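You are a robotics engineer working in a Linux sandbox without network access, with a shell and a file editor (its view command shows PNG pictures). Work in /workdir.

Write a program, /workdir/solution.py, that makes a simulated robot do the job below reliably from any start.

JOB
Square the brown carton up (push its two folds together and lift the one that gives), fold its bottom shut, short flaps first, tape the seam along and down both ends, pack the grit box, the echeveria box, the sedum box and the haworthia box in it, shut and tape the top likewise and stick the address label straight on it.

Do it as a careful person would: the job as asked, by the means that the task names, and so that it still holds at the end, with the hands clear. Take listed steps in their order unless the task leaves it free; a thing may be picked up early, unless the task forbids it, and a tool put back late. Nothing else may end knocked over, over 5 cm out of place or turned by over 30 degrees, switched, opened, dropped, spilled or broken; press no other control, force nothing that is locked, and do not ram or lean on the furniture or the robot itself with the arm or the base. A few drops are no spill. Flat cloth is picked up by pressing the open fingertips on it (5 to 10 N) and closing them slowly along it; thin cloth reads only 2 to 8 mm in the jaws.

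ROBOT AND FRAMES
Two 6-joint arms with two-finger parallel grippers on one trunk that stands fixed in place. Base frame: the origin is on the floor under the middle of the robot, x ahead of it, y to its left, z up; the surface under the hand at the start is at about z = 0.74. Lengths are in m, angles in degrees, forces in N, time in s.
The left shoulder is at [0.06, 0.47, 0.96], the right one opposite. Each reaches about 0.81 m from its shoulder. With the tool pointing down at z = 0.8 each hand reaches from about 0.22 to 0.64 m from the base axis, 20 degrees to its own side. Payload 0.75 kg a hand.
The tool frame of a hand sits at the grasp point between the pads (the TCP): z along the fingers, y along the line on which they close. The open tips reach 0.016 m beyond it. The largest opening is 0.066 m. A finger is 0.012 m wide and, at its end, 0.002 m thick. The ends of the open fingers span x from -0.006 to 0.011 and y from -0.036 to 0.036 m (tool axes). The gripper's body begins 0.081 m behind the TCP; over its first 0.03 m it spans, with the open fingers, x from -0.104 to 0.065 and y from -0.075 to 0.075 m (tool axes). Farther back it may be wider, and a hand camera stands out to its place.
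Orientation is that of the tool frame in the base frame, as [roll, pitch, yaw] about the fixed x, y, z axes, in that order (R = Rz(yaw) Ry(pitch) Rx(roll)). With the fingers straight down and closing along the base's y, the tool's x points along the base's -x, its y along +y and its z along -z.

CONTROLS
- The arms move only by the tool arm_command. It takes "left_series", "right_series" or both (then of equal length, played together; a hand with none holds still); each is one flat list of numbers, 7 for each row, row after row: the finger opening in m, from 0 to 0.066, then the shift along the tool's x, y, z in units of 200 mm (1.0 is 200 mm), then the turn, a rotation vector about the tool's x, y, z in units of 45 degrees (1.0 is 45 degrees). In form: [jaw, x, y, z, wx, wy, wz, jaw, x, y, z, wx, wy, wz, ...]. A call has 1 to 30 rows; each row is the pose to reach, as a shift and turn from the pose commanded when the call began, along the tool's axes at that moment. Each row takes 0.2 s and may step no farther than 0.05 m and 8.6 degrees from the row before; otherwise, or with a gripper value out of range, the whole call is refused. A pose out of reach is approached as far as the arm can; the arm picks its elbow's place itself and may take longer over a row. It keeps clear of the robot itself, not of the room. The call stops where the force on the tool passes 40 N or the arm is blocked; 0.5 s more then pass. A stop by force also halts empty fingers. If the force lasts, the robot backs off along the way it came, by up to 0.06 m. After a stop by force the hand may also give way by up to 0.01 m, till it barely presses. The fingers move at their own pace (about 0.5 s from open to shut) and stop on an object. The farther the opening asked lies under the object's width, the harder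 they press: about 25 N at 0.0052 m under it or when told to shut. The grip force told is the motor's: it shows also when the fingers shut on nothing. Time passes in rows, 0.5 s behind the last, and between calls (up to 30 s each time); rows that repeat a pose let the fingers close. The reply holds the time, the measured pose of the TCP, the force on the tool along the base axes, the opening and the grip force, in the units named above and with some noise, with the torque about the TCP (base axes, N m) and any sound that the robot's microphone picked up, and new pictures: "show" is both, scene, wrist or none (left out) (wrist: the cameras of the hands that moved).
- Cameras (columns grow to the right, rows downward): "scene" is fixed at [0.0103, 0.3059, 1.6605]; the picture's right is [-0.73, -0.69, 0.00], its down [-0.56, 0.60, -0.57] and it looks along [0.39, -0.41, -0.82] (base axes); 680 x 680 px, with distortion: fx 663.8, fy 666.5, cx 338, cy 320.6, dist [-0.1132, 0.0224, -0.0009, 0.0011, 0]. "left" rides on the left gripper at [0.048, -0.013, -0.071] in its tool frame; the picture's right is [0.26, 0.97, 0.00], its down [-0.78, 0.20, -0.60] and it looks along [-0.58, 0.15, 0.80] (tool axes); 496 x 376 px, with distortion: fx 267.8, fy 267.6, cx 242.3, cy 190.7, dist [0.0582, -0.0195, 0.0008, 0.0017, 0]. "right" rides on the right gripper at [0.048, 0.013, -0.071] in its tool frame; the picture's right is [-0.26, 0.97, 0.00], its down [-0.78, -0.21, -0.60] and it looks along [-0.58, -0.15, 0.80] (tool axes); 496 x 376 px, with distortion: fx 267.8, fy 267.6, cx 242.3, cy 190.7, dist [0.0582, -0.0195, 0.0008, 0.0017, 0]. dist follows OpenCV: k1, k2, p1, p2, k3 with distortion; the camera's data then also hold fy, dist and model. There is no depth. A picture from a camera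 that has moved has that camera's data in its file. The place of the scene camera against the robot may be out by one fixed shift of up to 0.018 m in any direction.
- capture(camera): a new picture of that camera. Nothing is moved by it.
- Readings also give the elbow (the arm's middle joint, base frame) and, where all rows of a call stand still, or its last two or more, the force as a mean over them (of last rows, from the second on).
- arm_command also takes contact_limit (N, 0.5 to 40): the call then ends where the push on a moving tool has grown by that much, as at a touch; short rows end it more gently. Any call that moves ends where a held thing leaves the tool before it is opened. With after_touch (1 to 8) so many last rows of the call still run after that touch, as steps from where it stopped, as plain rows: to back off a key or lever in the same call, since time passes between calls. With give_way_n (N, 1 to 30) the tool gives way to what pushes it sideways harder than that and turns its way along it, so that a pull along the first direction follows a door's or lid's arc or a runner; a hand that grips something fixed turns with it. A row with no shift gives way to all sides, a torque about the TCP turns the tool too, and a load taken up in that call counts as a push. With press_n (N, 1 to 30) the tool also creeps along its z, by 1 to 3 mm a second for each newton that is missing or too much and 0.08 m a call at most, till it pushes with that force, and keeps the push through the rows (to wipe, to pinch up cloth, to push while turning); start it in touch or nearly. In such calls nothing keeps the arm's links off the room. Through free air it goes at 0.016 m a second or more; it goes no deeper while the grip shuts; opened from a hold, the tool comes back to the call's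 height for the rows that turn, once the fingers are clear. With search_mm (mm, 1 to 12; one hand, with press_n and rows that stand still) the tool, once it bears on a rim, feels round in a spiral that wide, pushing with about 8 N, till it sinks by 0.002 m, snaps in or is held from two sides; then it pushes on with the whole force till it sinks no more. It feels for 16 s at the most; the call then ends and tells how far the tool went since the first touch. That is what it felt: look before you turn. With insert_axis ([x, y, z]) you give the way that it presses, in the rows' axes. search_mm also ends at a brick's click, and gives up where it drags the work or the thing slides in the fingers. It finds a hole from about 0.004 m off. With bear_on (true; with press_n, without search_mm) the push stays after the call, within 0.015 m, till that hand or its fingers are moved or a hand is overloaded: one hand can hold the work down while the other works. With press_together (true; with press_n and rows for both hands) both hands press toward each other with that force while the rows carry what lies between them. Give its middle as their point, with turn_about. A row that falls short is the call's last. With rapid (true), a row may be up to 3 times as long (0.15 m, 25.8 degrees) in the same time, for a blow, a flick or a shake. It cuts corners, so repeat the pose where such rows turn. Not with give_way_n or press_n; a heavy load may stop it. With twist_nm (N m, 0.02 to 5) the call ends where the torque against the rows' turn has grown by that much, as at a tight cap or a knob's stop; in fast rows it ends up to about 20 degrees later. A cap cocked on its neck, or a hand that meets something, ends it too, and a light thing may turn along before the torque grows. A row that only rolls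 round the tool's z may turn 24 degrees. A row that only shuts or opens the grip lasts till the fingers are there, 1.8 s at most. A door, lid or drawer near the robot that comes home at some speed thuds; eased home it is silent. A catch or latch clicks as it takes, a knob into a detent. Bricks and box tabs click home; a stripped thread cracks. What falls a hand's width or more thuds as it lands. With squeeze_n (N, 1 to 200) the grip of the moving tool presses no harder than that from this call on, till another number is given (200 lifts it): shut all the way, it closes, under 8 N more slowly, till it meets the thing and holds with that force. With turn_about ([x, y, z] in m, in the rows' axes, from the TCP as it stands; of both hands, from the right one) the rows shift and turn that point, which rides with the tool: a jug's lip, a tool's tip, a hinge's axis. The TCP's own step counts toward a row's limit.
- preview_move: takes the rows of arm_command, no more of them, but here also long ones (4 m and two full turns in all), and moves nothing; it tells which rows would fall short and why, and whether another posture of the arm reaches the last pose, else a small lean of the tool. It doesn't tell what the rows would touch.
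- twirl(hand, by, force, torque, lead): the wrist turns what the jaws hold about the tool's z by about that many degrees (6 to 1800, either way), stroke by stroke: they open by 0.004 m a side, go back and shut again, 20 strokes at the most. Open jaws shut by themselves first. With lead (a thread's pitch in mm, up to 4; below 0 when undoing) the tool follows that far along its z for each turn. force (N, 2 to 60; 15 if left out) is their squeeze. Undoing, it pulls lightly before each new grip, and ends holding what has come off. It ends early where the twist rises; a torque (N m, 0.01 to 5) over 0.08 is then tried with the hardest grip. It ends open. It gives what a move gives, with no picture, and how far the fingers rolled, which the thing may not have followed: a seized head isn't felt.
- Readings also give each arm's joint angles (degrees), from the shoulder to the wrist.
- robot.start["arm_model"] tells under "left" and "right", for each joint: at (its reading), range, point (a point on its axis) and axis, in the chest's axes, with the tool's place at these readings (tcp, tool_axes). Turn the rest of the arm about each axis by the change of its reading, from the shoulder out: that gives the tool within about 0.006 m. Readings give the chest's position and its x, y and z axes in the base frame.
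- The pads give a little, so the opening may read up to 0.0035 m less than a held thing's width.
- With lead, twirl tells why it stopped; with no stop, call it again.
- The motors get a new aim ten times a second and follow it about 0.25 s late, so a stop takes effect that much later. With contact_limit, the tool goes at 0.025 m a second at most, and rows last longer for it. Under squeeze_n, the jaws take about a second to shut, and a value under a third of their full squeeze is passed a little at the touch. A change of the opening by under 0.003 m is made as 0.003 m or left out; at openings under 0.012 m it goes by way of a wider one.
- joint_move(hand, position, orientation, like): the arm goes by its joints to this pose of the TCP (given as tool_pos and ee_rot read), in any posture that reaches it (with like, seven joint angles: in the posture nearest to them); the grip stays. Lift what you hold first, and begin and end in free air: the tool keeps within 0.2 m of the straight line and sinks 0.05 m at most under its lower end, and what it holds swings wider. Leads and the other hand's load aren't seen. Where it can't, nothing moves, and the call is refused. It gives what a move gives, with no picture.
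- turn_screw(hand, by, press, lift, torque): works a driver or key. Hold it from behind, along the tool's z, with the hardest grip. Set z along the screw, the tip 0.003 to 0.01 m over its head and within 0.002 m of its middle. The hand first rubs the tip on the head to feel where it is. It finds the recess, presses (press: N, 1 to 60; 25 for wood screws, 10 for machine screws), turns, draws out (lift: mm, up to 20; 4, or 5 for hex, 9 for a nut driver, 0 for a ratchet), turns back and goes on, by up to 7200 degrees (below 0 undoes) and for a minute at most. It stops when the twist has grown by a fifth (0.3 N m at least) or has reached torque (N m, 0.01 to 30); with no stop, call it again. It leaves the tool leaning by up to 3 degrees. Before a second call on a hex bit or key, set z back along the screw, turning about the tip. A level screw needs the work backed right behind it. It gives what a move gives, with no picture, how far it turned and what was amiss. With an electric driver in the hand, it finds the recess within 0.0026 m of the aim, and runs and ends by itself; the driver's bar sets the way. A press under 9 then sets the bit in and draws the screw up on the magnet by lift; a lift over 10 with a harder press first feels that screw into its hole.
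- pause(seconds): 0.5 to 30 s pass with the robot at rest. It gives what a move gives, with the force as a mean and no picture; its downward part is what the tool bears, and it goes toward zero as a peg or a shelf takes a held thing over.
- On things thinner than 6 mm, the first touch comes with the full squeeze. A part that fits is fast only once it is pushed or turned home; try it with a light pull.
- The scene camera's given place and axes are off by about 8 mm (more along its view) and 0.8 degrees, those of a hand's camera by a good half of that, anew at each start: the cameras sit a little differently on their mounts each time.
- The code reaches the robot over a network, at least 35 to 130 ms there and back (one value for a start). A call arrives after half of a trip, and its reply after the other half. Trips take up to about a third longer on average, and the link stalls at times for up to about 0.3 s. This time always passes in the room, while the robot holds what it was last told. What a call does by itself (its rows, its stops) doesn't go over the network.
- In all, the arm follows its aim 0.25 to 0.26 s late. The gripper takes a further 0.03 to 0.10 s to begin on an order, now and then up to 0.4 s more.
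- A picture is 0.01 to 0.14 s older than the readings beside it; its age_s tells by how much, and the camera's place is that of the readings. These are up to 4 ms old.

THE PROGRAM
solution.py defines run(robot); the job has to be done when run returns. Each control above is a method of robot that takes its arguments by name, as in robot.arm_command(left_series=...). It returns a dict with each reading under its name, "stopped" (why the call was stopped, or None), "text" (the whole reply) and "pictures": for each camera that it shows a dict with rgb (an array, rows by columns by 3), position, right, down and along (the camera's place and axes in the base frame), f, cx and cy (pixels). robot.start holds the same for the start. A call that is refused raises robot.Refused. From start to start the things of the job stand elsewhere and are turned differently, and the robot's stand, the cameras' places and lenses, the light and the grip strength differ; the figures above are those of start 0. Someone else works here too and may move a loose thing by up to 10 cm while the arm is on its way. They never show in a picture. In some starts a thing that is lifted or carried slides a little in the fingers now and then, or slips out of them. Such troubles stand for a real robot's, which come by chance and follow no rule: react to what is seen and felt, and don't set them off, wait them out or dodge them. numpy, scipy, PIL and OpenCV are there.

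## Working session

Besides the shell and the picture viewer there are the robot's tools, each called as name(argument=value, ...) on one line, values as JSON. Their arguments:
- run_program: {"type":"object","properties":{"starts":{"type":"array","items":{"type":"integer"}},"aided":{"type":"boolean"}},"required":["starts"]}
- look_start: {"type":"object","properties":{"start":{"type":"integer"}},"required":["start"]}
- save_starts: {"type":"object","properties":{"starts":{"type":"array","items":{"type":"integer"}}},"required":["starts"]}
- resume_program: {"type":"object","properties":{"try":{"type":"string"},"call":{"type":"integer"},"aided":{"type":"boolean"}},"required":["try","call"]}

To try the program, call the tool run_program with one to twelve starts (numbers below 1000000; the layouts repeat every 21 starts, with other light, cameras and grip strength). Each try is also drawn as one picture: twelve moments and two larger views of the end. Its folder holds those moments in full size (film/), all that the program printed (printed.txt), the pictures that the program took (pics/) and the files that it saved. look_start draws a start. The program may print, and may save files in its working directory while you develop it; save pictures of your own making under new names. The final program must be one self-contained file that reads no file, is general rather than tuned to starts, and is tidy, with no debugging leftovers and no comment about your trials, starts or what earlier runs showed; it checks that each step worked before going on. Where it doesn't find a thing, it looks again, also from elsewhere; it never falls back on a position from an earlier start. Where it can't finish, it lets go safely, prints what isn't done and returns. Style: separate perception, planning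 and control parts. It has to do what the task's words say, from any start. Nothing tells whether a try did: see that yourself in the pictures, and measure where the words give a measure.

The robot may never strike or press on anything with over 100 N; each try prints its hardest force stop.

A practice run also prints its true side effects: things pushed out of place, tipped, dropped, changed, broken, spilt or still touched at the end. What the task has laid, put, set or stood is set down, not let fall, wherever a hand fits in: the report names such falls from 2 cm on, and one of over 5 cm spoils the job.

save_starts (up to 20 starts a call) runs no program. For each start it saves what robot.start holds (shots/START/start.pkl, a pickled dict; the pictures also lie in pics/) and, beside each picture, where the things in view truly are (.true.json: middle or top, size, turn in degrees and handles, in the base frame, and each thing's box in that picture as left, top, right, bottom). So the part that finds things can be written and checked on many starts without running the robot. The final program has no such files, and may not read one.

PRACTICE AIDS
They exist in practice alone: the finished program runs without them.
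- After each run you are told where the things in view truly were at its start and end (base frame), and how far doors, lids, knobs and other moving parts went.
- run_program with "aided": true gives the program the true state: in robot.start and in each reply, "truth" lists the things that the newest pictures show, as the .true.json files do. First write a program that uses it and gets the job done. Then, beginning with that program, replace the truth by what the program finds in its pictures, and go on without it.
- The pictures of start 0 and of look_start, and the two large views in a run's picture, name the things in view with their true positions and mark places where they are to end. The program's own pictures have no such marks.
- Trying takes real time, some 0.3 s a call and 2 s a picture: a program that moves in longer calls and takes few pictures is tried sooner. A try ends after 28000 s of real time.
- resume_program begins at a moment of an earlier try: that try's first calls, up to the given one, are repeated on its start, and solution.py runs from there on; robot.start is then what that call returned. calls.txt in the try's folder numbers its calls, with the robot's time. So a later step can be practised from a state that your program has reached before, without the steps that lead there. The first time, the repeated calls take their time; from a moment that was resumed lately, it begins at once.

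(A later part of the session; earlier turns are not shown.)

```bash
cd /workdir && sed -n 335,350p src/5_job.py && cat src/4_control.py && cat dev/harness.py
```

```text
        arms.move(right=way, speed=0.03)
        arms.pause(12)
        off = fold_lifter(base, min(start, 85)).shifted(0.01 * UP)
        arms.move(right=way[-2::-1] + [off, off.shifted(base.way(0.04, 0, 0.05))], speed=0.04)
        arms.end_trail("right")
        self.see_carton()

    def square(self):
        for jaw, force in ((0.0037, 15), (0.003, 20), (0.0045, 20), (0.0037, 22)):
            if self.carton is None:
                self.open_flat(jaw, force)
        check(self.carton, "the flat carton does not open")
        if self.carton.skew > 6:
            base = Block(vec(*self.carton.pose[:2], TABLE), rz(self.carton.pose[2]), np.zeros(3))
            base = replace(base, centre=base.at(-WIDTH / 2 * sin(self.carton.skew), 0, 0))
            start = 85 - self.carton.skew
# ----------------------------------------------------------------------------
# Control
# ----------------------------------------------------------------------------

STIFFNESS = np.radians(vec(80, 215, 215, 55, 105, 26))
FRICTION_LAG = vec(0.2, 0.52, 0.35, 0.12, 0.11, 0.2)
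SAG = vec(0, 0.17, 0.13, 0.7, 0.45, 0.9)
ROW_TIME = 0.2


def joint_torques(hand, q, force, point):
    axes, points = joint_axes(hand, q)
    return (axes * np.cross(point - points, force)).sum(1)


def gravity_torques(hand, q):
    _, R, elbow, wrist = forward(hand, q)
    links = ((7.8, 0.3 * SHOULDER[hand] + 0.7 * elbow, 2), (7.2, 0.4 * elbow + 0.6 * wrist, 4),
             (7.8, wrist + R @ vec(-0.012, 0, 0.085), 6))
    return sum(joint_torques(hand, q, -weight * UP, centre) * (np.arange(6) < joints)
               for weight, centre, joints in links)


@dataclass
class Load:
    """What a hand holds, in the tool's axes."""
    weight: float = 0.0
    centre: np.ndarray = field(default_factory=lambda: np.zeros(3))
    point: np.ndarray = field(default_factory=lambda: vec(0, 0, TIP))      # where it pushes
    outline: np.ndarray = field(default_factory=lambda: np.zeros((0, 3)))


@dataclass
class ArmState:
    goal: Goal          # where the tool truly is to be
    q: np.ndarray       # the true joint angles for that
    sent: Goal          # the pose that the robot was last told
    drift: np.ndarray   # which way each joint last moved, from -1 to 1


class Arms:
    """Moves the arms to true poses, making up for offsets, sag, friction and softness."""

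    def __init__(self, robot, calibration):
        self.robot, self.calibration = robot, calibration
        self.reading = dict(robot.start)
        self.load = {hand: Load() for hand in HANDS}
        self.settled = True
        self.heard = ""
        self.trail = []         # the goals that each hand has had since it was last in free air
        self.state = {}
        for hand in HANDS:
            self.state[hand] = ArmState(None, None, self.read_pose(hand, OPEN), np.zeros(6))
            self.rest_here(hand)

    def call(self, name, **arguments):
        reply = getattr(self.robot, name)(**arguments)
        self.reading.update(reply)
        self.heard += reply.get("heard") or ""
        self.settled = name in ("pause", "capture")
        return reply

    def read_joints(self, hand):
        return np.delete(np.array(self.reading[hand + "_joint angles"], float), 2)

    def read_pose(self, hand, jaw=None):
        R = Rotation.from_euler("xyz", self.reading[hand + "_ee_rot"], degrees=True).as_matrix()
        return Goal(np.array(self.reading[hand + "_tool_pos"], float), R, jaw)

    def joints(self, hand):
        return self.read_joints(hand) + self.calibration.offsets(hand)

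    def pose(self, hand):
        """Where the tool truly is."""
        return Goal(*forward(hand, self.joints(hand))[:2], self.state[hand].sent.jaw)

    def goal(self, hand):
        return self.state[hand].goal

    def opening(self, hand):
        return self.reading[hand + "_grip_width"]

    def force(self, hand):
        return np.array(self.reading[hand + "_force"], float)

    def rest_here(self, hand):
        self.state[hand].goal, self.state[hand].q = self.pose(hand), self.joints(hand)

    def view(self, name):
        """A new picture, placed by the calibration and with the arms marked in it."""
        if not self.settled:
            self.pause(0.5)
        picture = self.call("capture", camera=name)["pictures"][name]
        view = View(name, picture, None if name == "scene" else self.read_joints(name))
        self.calibration.place(view)
        hide_robot(view, {h: self.joints(h) for h in HANDS}, {h: self.opening(h) for h in HANDS})
        return view

    def pause(self, seconds):
        self.call("pause", seconds=seconds)

    def order(self, hand, q, goal, drift):
        """The joint angles to ask for, so that the joints come to q."""
        tcp, R = forward(hand, q)[:2]
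        load = self.load[hand]
        torque = (joint_torques(hand, q, goal.push, tcp + R @ load.point)
                  + joint_axes(hand, q)[0] @ goal.twist
                  + joint_torques(hand, q, load.weight * UP, tcp + R @ load.centre))
        return (q - self.calibration.offsets(hand) - SAG * gravity_torques(hand, q)
                + FRICTION_LAG * drift + torque / STIFFNESS)

    def swing(self, hand, q):
        """Go to these joint angles through free air; False if the arm has not come to them."""
        state = self.state[hand]
        drift = np.clip(state.drift + (q - state.q) / FRICTION_LAG, -1, 1)
        goal = Goal(*forward(hand, q)[:2], state.sent.jaw)
        asked = self.order(hand, q, goal, drift)
        p, R = forward(hand, asked)[:2]
        try:
            reply = self.call("joint_move", hand=hand, position=p.tolist(),
                              orientation=Rotation.from_matrix(R).as_euler("xyz", True).tolist(),
                              like=np.insert(asked, 2, 0).tolist())
        except self.robot.Refused:
            return False
        self.state[hand] = ArmState(goal, q, Goal(p, R, goal.jaw), drift)
        if reply["stopped"]:
            self.halted(hand)
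            raise Failure(f"the {hand} arm was stopped on its way")
        if np.abs(self.joints(hand) - q).max() > 8:
            self.rest_here(hand)
            return False
        return True

    def halted(self, hand):
        self.state[hand].sent = self.read_pose(hand, self.state[hand].sent.jaw)
        self.rest_here(hand)

    def spheres(self, hand, q=None):
        return body_spheres(hand, self.state[hand].q if q is None else q, self.opening(hand),
                            self.load[hand].outline)

    def travel(self, hand, q, blocks):
        """Go to these joint angles, round the blocks and the other arm."""
        room = Room(blocks, self.spheres(OTHER[hand]))
        for stride in (0.6, 0.4, 0.25, 0.15):
            start = self.state[hand].q
            legs = find_way(start, q, lambda q: room.gap(*self.spheres(hand, q)))
            if legs is None:
                break
            if all(self.swing(hand, stop) for a, b in zip([start] + legs, legs)
                   for stop in stops_between(a, b, stride)):
                self.end_trail(hand)
                return
        raise Failure(f"the {hand} arm finds no free way")

    def glide(self, hand, goal, blocks):
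        """Go smoothly to a goal, round the blocks and the other arm, with the wrist bent one way."""
        room, start = Room(blocks, self.spheres(OTHER[hand])), self.state[hand].q
        end = inverse(hand, goal.p, goal.R, start[4] < 0)

        def gap(q):
            bend = q[4] * np.sign(start[4])
            return min(room.gap(*self.spheres(hand, q)), bend / 500)

        legs = None if end is None else find_way(start, end, gap, 0.035)
        if legs is None:
            raise Failure(f"the {hand} arm finds no free way")
        self.move(**{hand: joint_way(hand, [start] + legs, goal.jaw)})
        self.end_trail(hand)

    def end_trail(self, hand):
        self.trail = [{h: goal for h, goal in row.items() if h != hand}
                      for row in self.trail if set(row) != {hand}]

    def retrace(self):
        """Lead the hands back the way they came."""
        try:
            for hands, rows in itertools.groupby(self.trail[::-1], key=tuple):
                ways = zip(*(row.values() for row in rows))
                self.move(**dict(zip(hands, map(list, ways))), speed=0.1)
        finally:
            self.trail = []

    def move(self, speed=0.15, spin=35, hold=1, options=None, **ways):
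        """Lead the hands through their goals, together."""
        ways = {hand: way if isinstance(way, list) else [way] for hand, way in ways.items()}
        goals = {hand: [self.goal(hand)] for hand in ways}
        for k in range(max(map(len, ways.values()))):
            legs = {hand: (goals[hand][-1], way[min(k, len(way) - 1)])
                    for hand, way in ways.items()}
            count = max(steps_between(a, b, speed * ROW_TIME, spin * ROW_TIME)
                        for a, b in legs.values())
            for hand, (a, b) in legs.items():
                goals[hand] += between(a, b if b.jaw is not None else replace(b, jaw=a.jaw), count)
        states = {hand: self.states_for(hand, way[1:] + way[-1:] * hold)
                  for hand, way in goals.items()}
        rows = self.rows_for(states)
        size = math.ceil(len(rows) / math.ceil(len(rows) / 30))
        for k in range(0, len(rows), size):
            self.play(rows[k:k + size], options or {})

    def states_for(self, hand, goals):
        states = [self.state[hand]]
        for goal in goals:
            last = states[-1]
            q = inverse_near(hand, goal.p, goal.R, last.q)
            if joint_margin(q) < -4:
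                raise Failure(f"the {hand} arm cannot reach {np.round(goal.p, 3)}")
            drift = np.clip(last.drift + (q - last.q) / FRICTION_LAG, -1, 1)
            asked = np.clip(self.order(hand, q, goal, drift), JOINT_LOW + 1, JOINT_HIGH - 1)
            states.append(ArmState(goal, q, Goal(*forward(hand, asked)[:2], goal.jaw), drift))
        return states

    @staticmethod
    def rows_for(states):
        """One state of each moving arm a row; steps that are too long are divided."""
        rows = []
        for k in range(1, len(next(iter(states.values())))):
            count = max(steps_between(s[k - 1].sent, s[k].sent, 0.047, 8.2)
                        for s in states.values())
            parts = {hand: between(s[k - 1].sent, s[k].sent, count) for hand, s in states.items()}
            rows += [{hand: replace(states[hand][k], sent=parts[hand][i]) for hand in states}
                     for i in range(count)]
        return rows

    def play(self, rows, options):
        arguments = dict(options)
        for hand in rows[0]:
            start = self.state[hand].sent
            arguments[hand + "_series"] = [
                float(value) for sent in (row[hand].sent for row in rows)
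                for value in (sent.jaw, *((sent.p - start.p) @ start.R / 0.2),
                              *(turn_of(start.R.T @ sent.R) / 45))]
        try:
            reply = self.call("arm_command", **arguments)
        except self.robot.Refused as refusal:
            raise Failure(f"a move was refused: {refusal}") from refusal
        stop = reply["stopped"] or next((key for key in reply if "out of reach" in key), None)
        goals = [{hand: state.goal for hand, state in row.items()} for row in [self.state] + rows]
        goals[0] = {hand: goals[0][hand] for hand in rows[0]}
        self.state.update(rows[-1])
        if stop:
            misses = [sum(norm(goal.p - self.pose(hand).p) for hand, goal in row.items()) for row in goals]
            self.trail += goals[:1 + np.argmin(misses)]
            for hand in rows[0]:
                self.halted(hand)
            raise Failure(f"a move was stopped: {stop}")
        self.trail += goals[:-1]

    def perform(self, legs):
        for leg in legs:
            self.move(**leg)

    def give(self, hand, direction):
        """How far the fingertips yield for each newton along a direction."""
        state = self.state[hand]
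        levers = joint_torques(hand, state.q, direction, state.goal.tip)
        return math.radians(levers @ (levers / STIFFNESS))

    def lag(self, hand):
        """How far the point that pushes is behind its goal."""
        goal, pose = self.goal(hand), self.pose(hand)
        return goal.p - pose.p + (goal.R - pose.R) @ self.load[hand].point

    def lead(self, most, speed=0.05, **ways):
        """Go from goal to goal, pushing harder or less hard, by up to `most`, as the lag shows."""
        extra = dict.fromkeys(ways, 0.0)
        for goals in zip(*ways.values()):
            pushing = {hand: unit(goal.push) for hand, goal in zip(ways, goals) if goal.push.any()}
            self.move(speed, hold=0, **{
                hand: replace(goal, push=goal.push + extra[hand] * pushing.get(hand, 0))
                for hand, goal in zip(ways, goals)})
            for hand, along in pushing.items():
                more = 0.7 * (self.lag(hand) @ along) / self.give(hand, along)
                extra[hand] = np.clip(extra[hand] + np.clip(more, -2, 3), -3, most)

    def grip(self, hand, jaw, squeeze=200, rows=3):
        self.move(**{hand: replace(self.goal(hand), jaw=jaw)}, hold=rows,
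                  options={"squeeze_n": squeeze})
        return self.opening(hand)
import pickle as _pk, types as _ty, time as _time, sys as _sys, traceback as _tb
np.set_printoptions(precision=4, suppress=True, linewidth=170)
_G = globals()
class _P(_pk.Pickler):
    def persistent_id(s, o):
        if o is DEV.robot: return 'robot'
        if isinstance(o, type) and _G.get(o.__name__) is o and o.__module__ == Goal.__module__: return 'cls:' + o.__name__
class _U(_pk.Unpickler):
    def persistent_load(s, k): return DEV.robot if k == 'robot' else _G[k[4:]]
DEV = _ty.SimpleNamespace(robot=None, n=0, truth={}, root=None, mem={}, views=[], stage='', dry=False, watch=True, depth=0, file=None)
def log(*a):
    if DEV.dry: return
    if DEV.file is None: DEV.file = open('log.txt', 'w', buffering=1)
    print(DEV.n, *a, file=DEV.file)
def dev_save():
    if DEV.dry: return
    with open('st.pkl', 'ab') as f:
        import io; b = io.BytesIO(); _P(b).dump((DEV.root, DEV.truth, DEV.mem)); _pk.dump((DEV.n, b.getvalue()), f)
def dev_load(robot, run, n):
    import glob, io
    DEV.robot = robot; DEV.n = n
    with open('/workdir/runs/%sst.pkl' % run if run.endswith('/') else glob.glob('/workdir/runs/%s*/st.pkl' % run)[0], 'rb') as f:
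        while True:
            k, b = _pk.load(f)
            if k == n: break
    DEV.root, DEV.truth, DEV.mem = _U(io.BytesIO(b)).load()
    c = DEV.root.arms.calibration
    if not hasattr(c, 'casts'): c.casts = dict(left=vec(-0.1, 0.12), right=vec(0, 0.05), scene=vec(-0.02, 0.08))
    a = DEV.root.arms
    if not hasattr(a, 'trail'): a.trail, a.heard = [], ''; DEV.root.__class__ = Job
    return DEV.root
def dev_new(robot):
    DEV.robot = robot; dev_note(robot.start); j = DEV.root = JOB(robot)
    for k in ('pictures', 'truth'): j.arms.reading.pop(k, None)
    return j
def dev_note(r):
    for t in r.get('truth') or []:
        k = t['name'].replace('brown carton ', ''); old = DEV.truth.get(k)
        if old and 'centre' in t and 'now' not in t and 'centre' in old and norm(vec(*t['centre']) - old['centre']) > 0.012 and DEV.root is not None:
            d = min(norm(DEV.root.arms.pose(h).p - old['centre']) for h in HANDS)
            if k != 'red tape gun' or 'gun' in DEV.root.things: log('   MOVED', k, old['centre'], old.get('yaw'), '->', t['centre'], t.get('yaw'), 'tilt', t.get('tilt'), 'since', old['n'], 'hand %.2f' % d)
        DEV.truth[k] = dict(t, n=DEV.n)
_call, _view, _move, _lead = Arms.call, Arms.view, Arms.move, Arms.lead
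def _dev_call(self, name, **kw):
    if DEV.root is not None: dev_save()
    try: r = _call(self, name, **kw)
    except Exception as e: log('   REFUSED', name, str(e)[:200]); raise
    DEV.n += 1; dev_note(r); self.reading.pop('pictures', None); self.reading.pop('truth', None); DEV.last = r
    odd = {k: x for k, x in r.items() if k not in ('text', 'truth', 'pictures', 'time', 'taken') and x is not None and not k.startswith(('left_', 'right_', 'chest', 'left joints', 'right joints', 'stops so', 'stopped in'))}
    if odd: log('   ODD', name, str(odd)[:200])
    return r
def _dev_view(self, name, tag='', quick=False):
    settled = self.settled
    if quick: self.settled = True
    v = _view(self, name); picture = DEV.last['pictures'][name]
    if quick: self.settled = settled
    DEV.views.append(dict(n=DEV.n, stage=DEV.stage, tag=tag or _sys._getframe(1).f_code.co_name.replace('view_from', _sys._getframe(2).f_code.co_name), quick=quick, name=name, told=v.told, K=v.K, dist=picture['dist'], read={h: self.read_joints(h) for h in HANDS}, jaw={h: self.opening(h) for h in HANDS}, truth=dict(DEV.truth), sum=int(np.asarray(picture['rgb']).astype(np.int64).sum())))
    return v
def tube():
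    t = DEV.truth; L, R_ = vec(*t['left wall']['centre']), vec(*t['right wall']['centre'])
    X = unit(R_ - L); Z = -vec(*t['left wall']['axis']); Z = unit(Z - X * (Z @ X))
    return (L + R_) / 2, np.column_stack([X, np.cross(Z, X), Z])
def flaps(which=''):
    return ' '.join('%s=%d%s' % (''.join(w[0] for w in k.split()), round(t['now']), '' if DEV.n - t.get('n', 0) < 4 else '?') for k, t in sorted(DEV.truth.items()) if 'now' in t and (which in k or k == 'left wall'))
def mm(v): return '[%s]' % ' '.join('%d' % round(1000 * x) for x in v)
def true_text():
    try: c, K = tube()
    except KeyError: return ''
    j = DEV.root; top = j.carton is not None and j.carton.stance == 'upright'
    return '| %s %.0f Z%s %s' % (mm(c), heading(K[:, 0]), '[%.1f %.1f %.1f]' % tuple(K[:, 2]), flaps('top' if top else 'bottom'))
def true_gun(a):
    g = DEV.truth['red tape gun']; P = a.pose('right'); c, h = ((vec(*x) - P.p) @ P.R for x in (g['centre'], g['handles'][0]))
    u = unit(c - h); z = unit(np.cross(u, vec(0, -1, 0))); T = np.column_stack([u, np.cross(z, u), z]) @ rz(-10.3)
    return Block(c, T, GUN), DEV.n - g['n'] < 2
def tell(a, tag, hands):
    if DEV.dry: return
    if DEV.watch: a.view('scene', tag, True)
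    log(tag, *['%s e%s F%s w%.0f' % (h[0].upper(), mm(a.pose(h).p - a.goal(h).p), mm(a.force(h) / 1000), 1000 * a.opening(h)) for h in hands], true_roller(a) if tag.startswith('roll') else true_text())
def _wrap(f):
    def g(self, *a, **k):
        fr = _sys._getframe(1); small = fr.f_code.co_name == 'grip' and fr.f_back.f_code.co_name == 'reach'
        while fr.f_code.co_name in ('grip', 'shift', 'perform'): fr = fr.f_back
        DEV.depth += 1
        try: return f(self, *a, **k)
        finally:
            DEV.depth -= 1
            if not DEV.depth and not small: tell(self, fr.f_code.co_name, [h for h in HANDS if h in k])
    return g
Arms.call, Arms.view, Arms.move, Arms.lead = _dev_call, _dev_view, _wrap(_move), _wrap(_lead)
def _spy(name, text):
    f = _G[name]
    def g(*a, **k):
        t = _time.time(); r = f(*a, **k)
        if not DEV.dry: log('  ', name, text(r, *a), '%.1fs' % (_time.time() - t))
        return r
    _G[name] = g
def _pose(p): return '%s %.1f' % (mm(p[:2]), p[2])
_spy('find_carton', lambda r, *a: '%s skew %.0f flaps %s sure %.2f %s' % (_pose(r[0].pose), r[0].skew, np.round(r[0].flaps), r[1], true_text()))
def _gun_text(r, *a):
    s = 'roller %s was %s sure %.2f' % (mm(r[0].at(*ROLLER)), mm(a[2].at(*ROLLER)), r[1])
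    if 'red tape gun' in DEV.truth: b, fresh = true_gun(DEV.root.arms); s += ' true %s %s' % (mm(b.at(*ROLLER)), fresh)
    return s
_spy('find_held_gun', _gun_text)
_spy('best_transfer', lambda r, *a: r and '%s %s to %s' % (r[0], r[1], _pose(pose_of(r[2]))))
_spy('squaring_place', lambda r, *a: r and '%s -> %s' % (_pose(pose_of(lower_wall(a[0]))), _pose(pose_of(lower_wall(r)))))
TRUE = dict({k: k + ' box' for k in BOX_SIZES}, gun='red tape gun', label='address label')
_search = Scene.search
def _dev_search(self, name, views, poses):
    b, s = _search(self, name, views, poses); t = DEV.truth.get(TRUE.get(name))
    e = 'err %s %.0f' % (mm(b.centre[:2] - t['centre'][:2]), wrap(b.yaw - t['yaw'], 180)) if t else ''
    log('   see', name, _sys._getframe(1).f_code.co_name, _sys._getframe(2).f_code.co_name, len(views), _pose(pose_of(b)), 'sure %.2f' % s, e)
    return b, s
Scene.search = _dev_search
def stage(j, name, *args):
    DEV.stage = name; log('==', name, 't=%.0f' % j.arms.reading['time']); return getattr(j, name)(*args)
def run(robot):
    t = _time.time()
    try: trial(robot)
    except Exception as e:
        if DEV.dry: raise
        log(_tb.format_exc()); print('FAILED in', DEV.stage, repr(e)[:150])
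    finally:
        if DEV.root is not None:
            dev_save(); print('end at call', DEV.n, 'real %.0f s' % (_time.time() - t))
            if not DEV.dry: _pk.dump((DEV.root.arms.calibration.x, DEV.views), open('views.pkl', 'wb'))
JOB = Job
_spy('tape_share', lambda r, *a: '%s end %s views %d' % (r, a[2:3], len(a[0])))
_spy('box_share', lambda r, *a: '%s %.2f' % (a[1], r))
_spy('find_label', lambda r, *a: '%s sure %.2f true %s' % (_pose(pose_of(r[0])), r[1], [DEV.truth.get('address label', {}).get(k) for k in ('centre', 'yaw')]))
def print(*a):
    import builtins; log('!!', *a); builtins.print(DEV.n, *a)
def flow(j, first=0, last=99):
    for k, (what, step) in list(enumerate(j.steps()))[first:last]:
        DEV.stage = what; DEV.mem['step'] = k; log('==', k, what, 't=%.0f' % j.arms.reading['time'])
        if not j.attempt(what, step, getattr(DEV, 'tries', 4)): print('GAVE UP at step', k); return
    print('ALL DONE')
def dev_resume(robot, *runs):
    """find the saved state that matches robot.start among these runs (prefixes)"""
    import glob, io
    DEV.robot = robot
    if DEV.dry: return dev_load(robot, *DRY)
    best = None
    for f in [f for r in runs for f in glob.glob('/workdir/runs/%s*/calls.txt' % r)]:
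        for line in open(f):
            w = line.split()
            if len(w) > 2 and w[0].isdigit() and abs(float(w[1]) - robot.start['time']) < 2.5:
                try: j = dev_load(robot, f.split('/')[-2] + '/', int(w[0]))
                except (EOFError, IndexError): continue
                d = sum(np.abs(np.array(j.arms.reading[h + '_joint angles']) - robot.start[h + '_joint angles']).max() for h in HANDS) + abs(j.arms.reading['time'] - robot.start['time'])
                if best is None or d <= best[0]: best = d, f.split('/')[-2] + '/', int(w[0])
    j = dev_load(robot, *best[1:]); log('resumed', best); return j
def true_roller(a):
    b, fresh = true_gun(a); P = a.pose('right'); c, K = tube(); rim = DEV.root.rim
    X = K[:, 0] * np.sign(K[:, 0] @ rim.R[:, 0]); R = rz(heading(X)); top = vec(c[0], c[1], rim.centre[2])
    return 'roller true %s%s est %s tool %s' % (mm((P.p + P.R @ b.at(*ROLLER) - top) @ R), '' if fresh else '?', mm((P.p + P.R @ DEV.root.held_gun.at(*ROLLER) - rim.centre) @ rim.R), mm(b.at(*ROLLER)))
```

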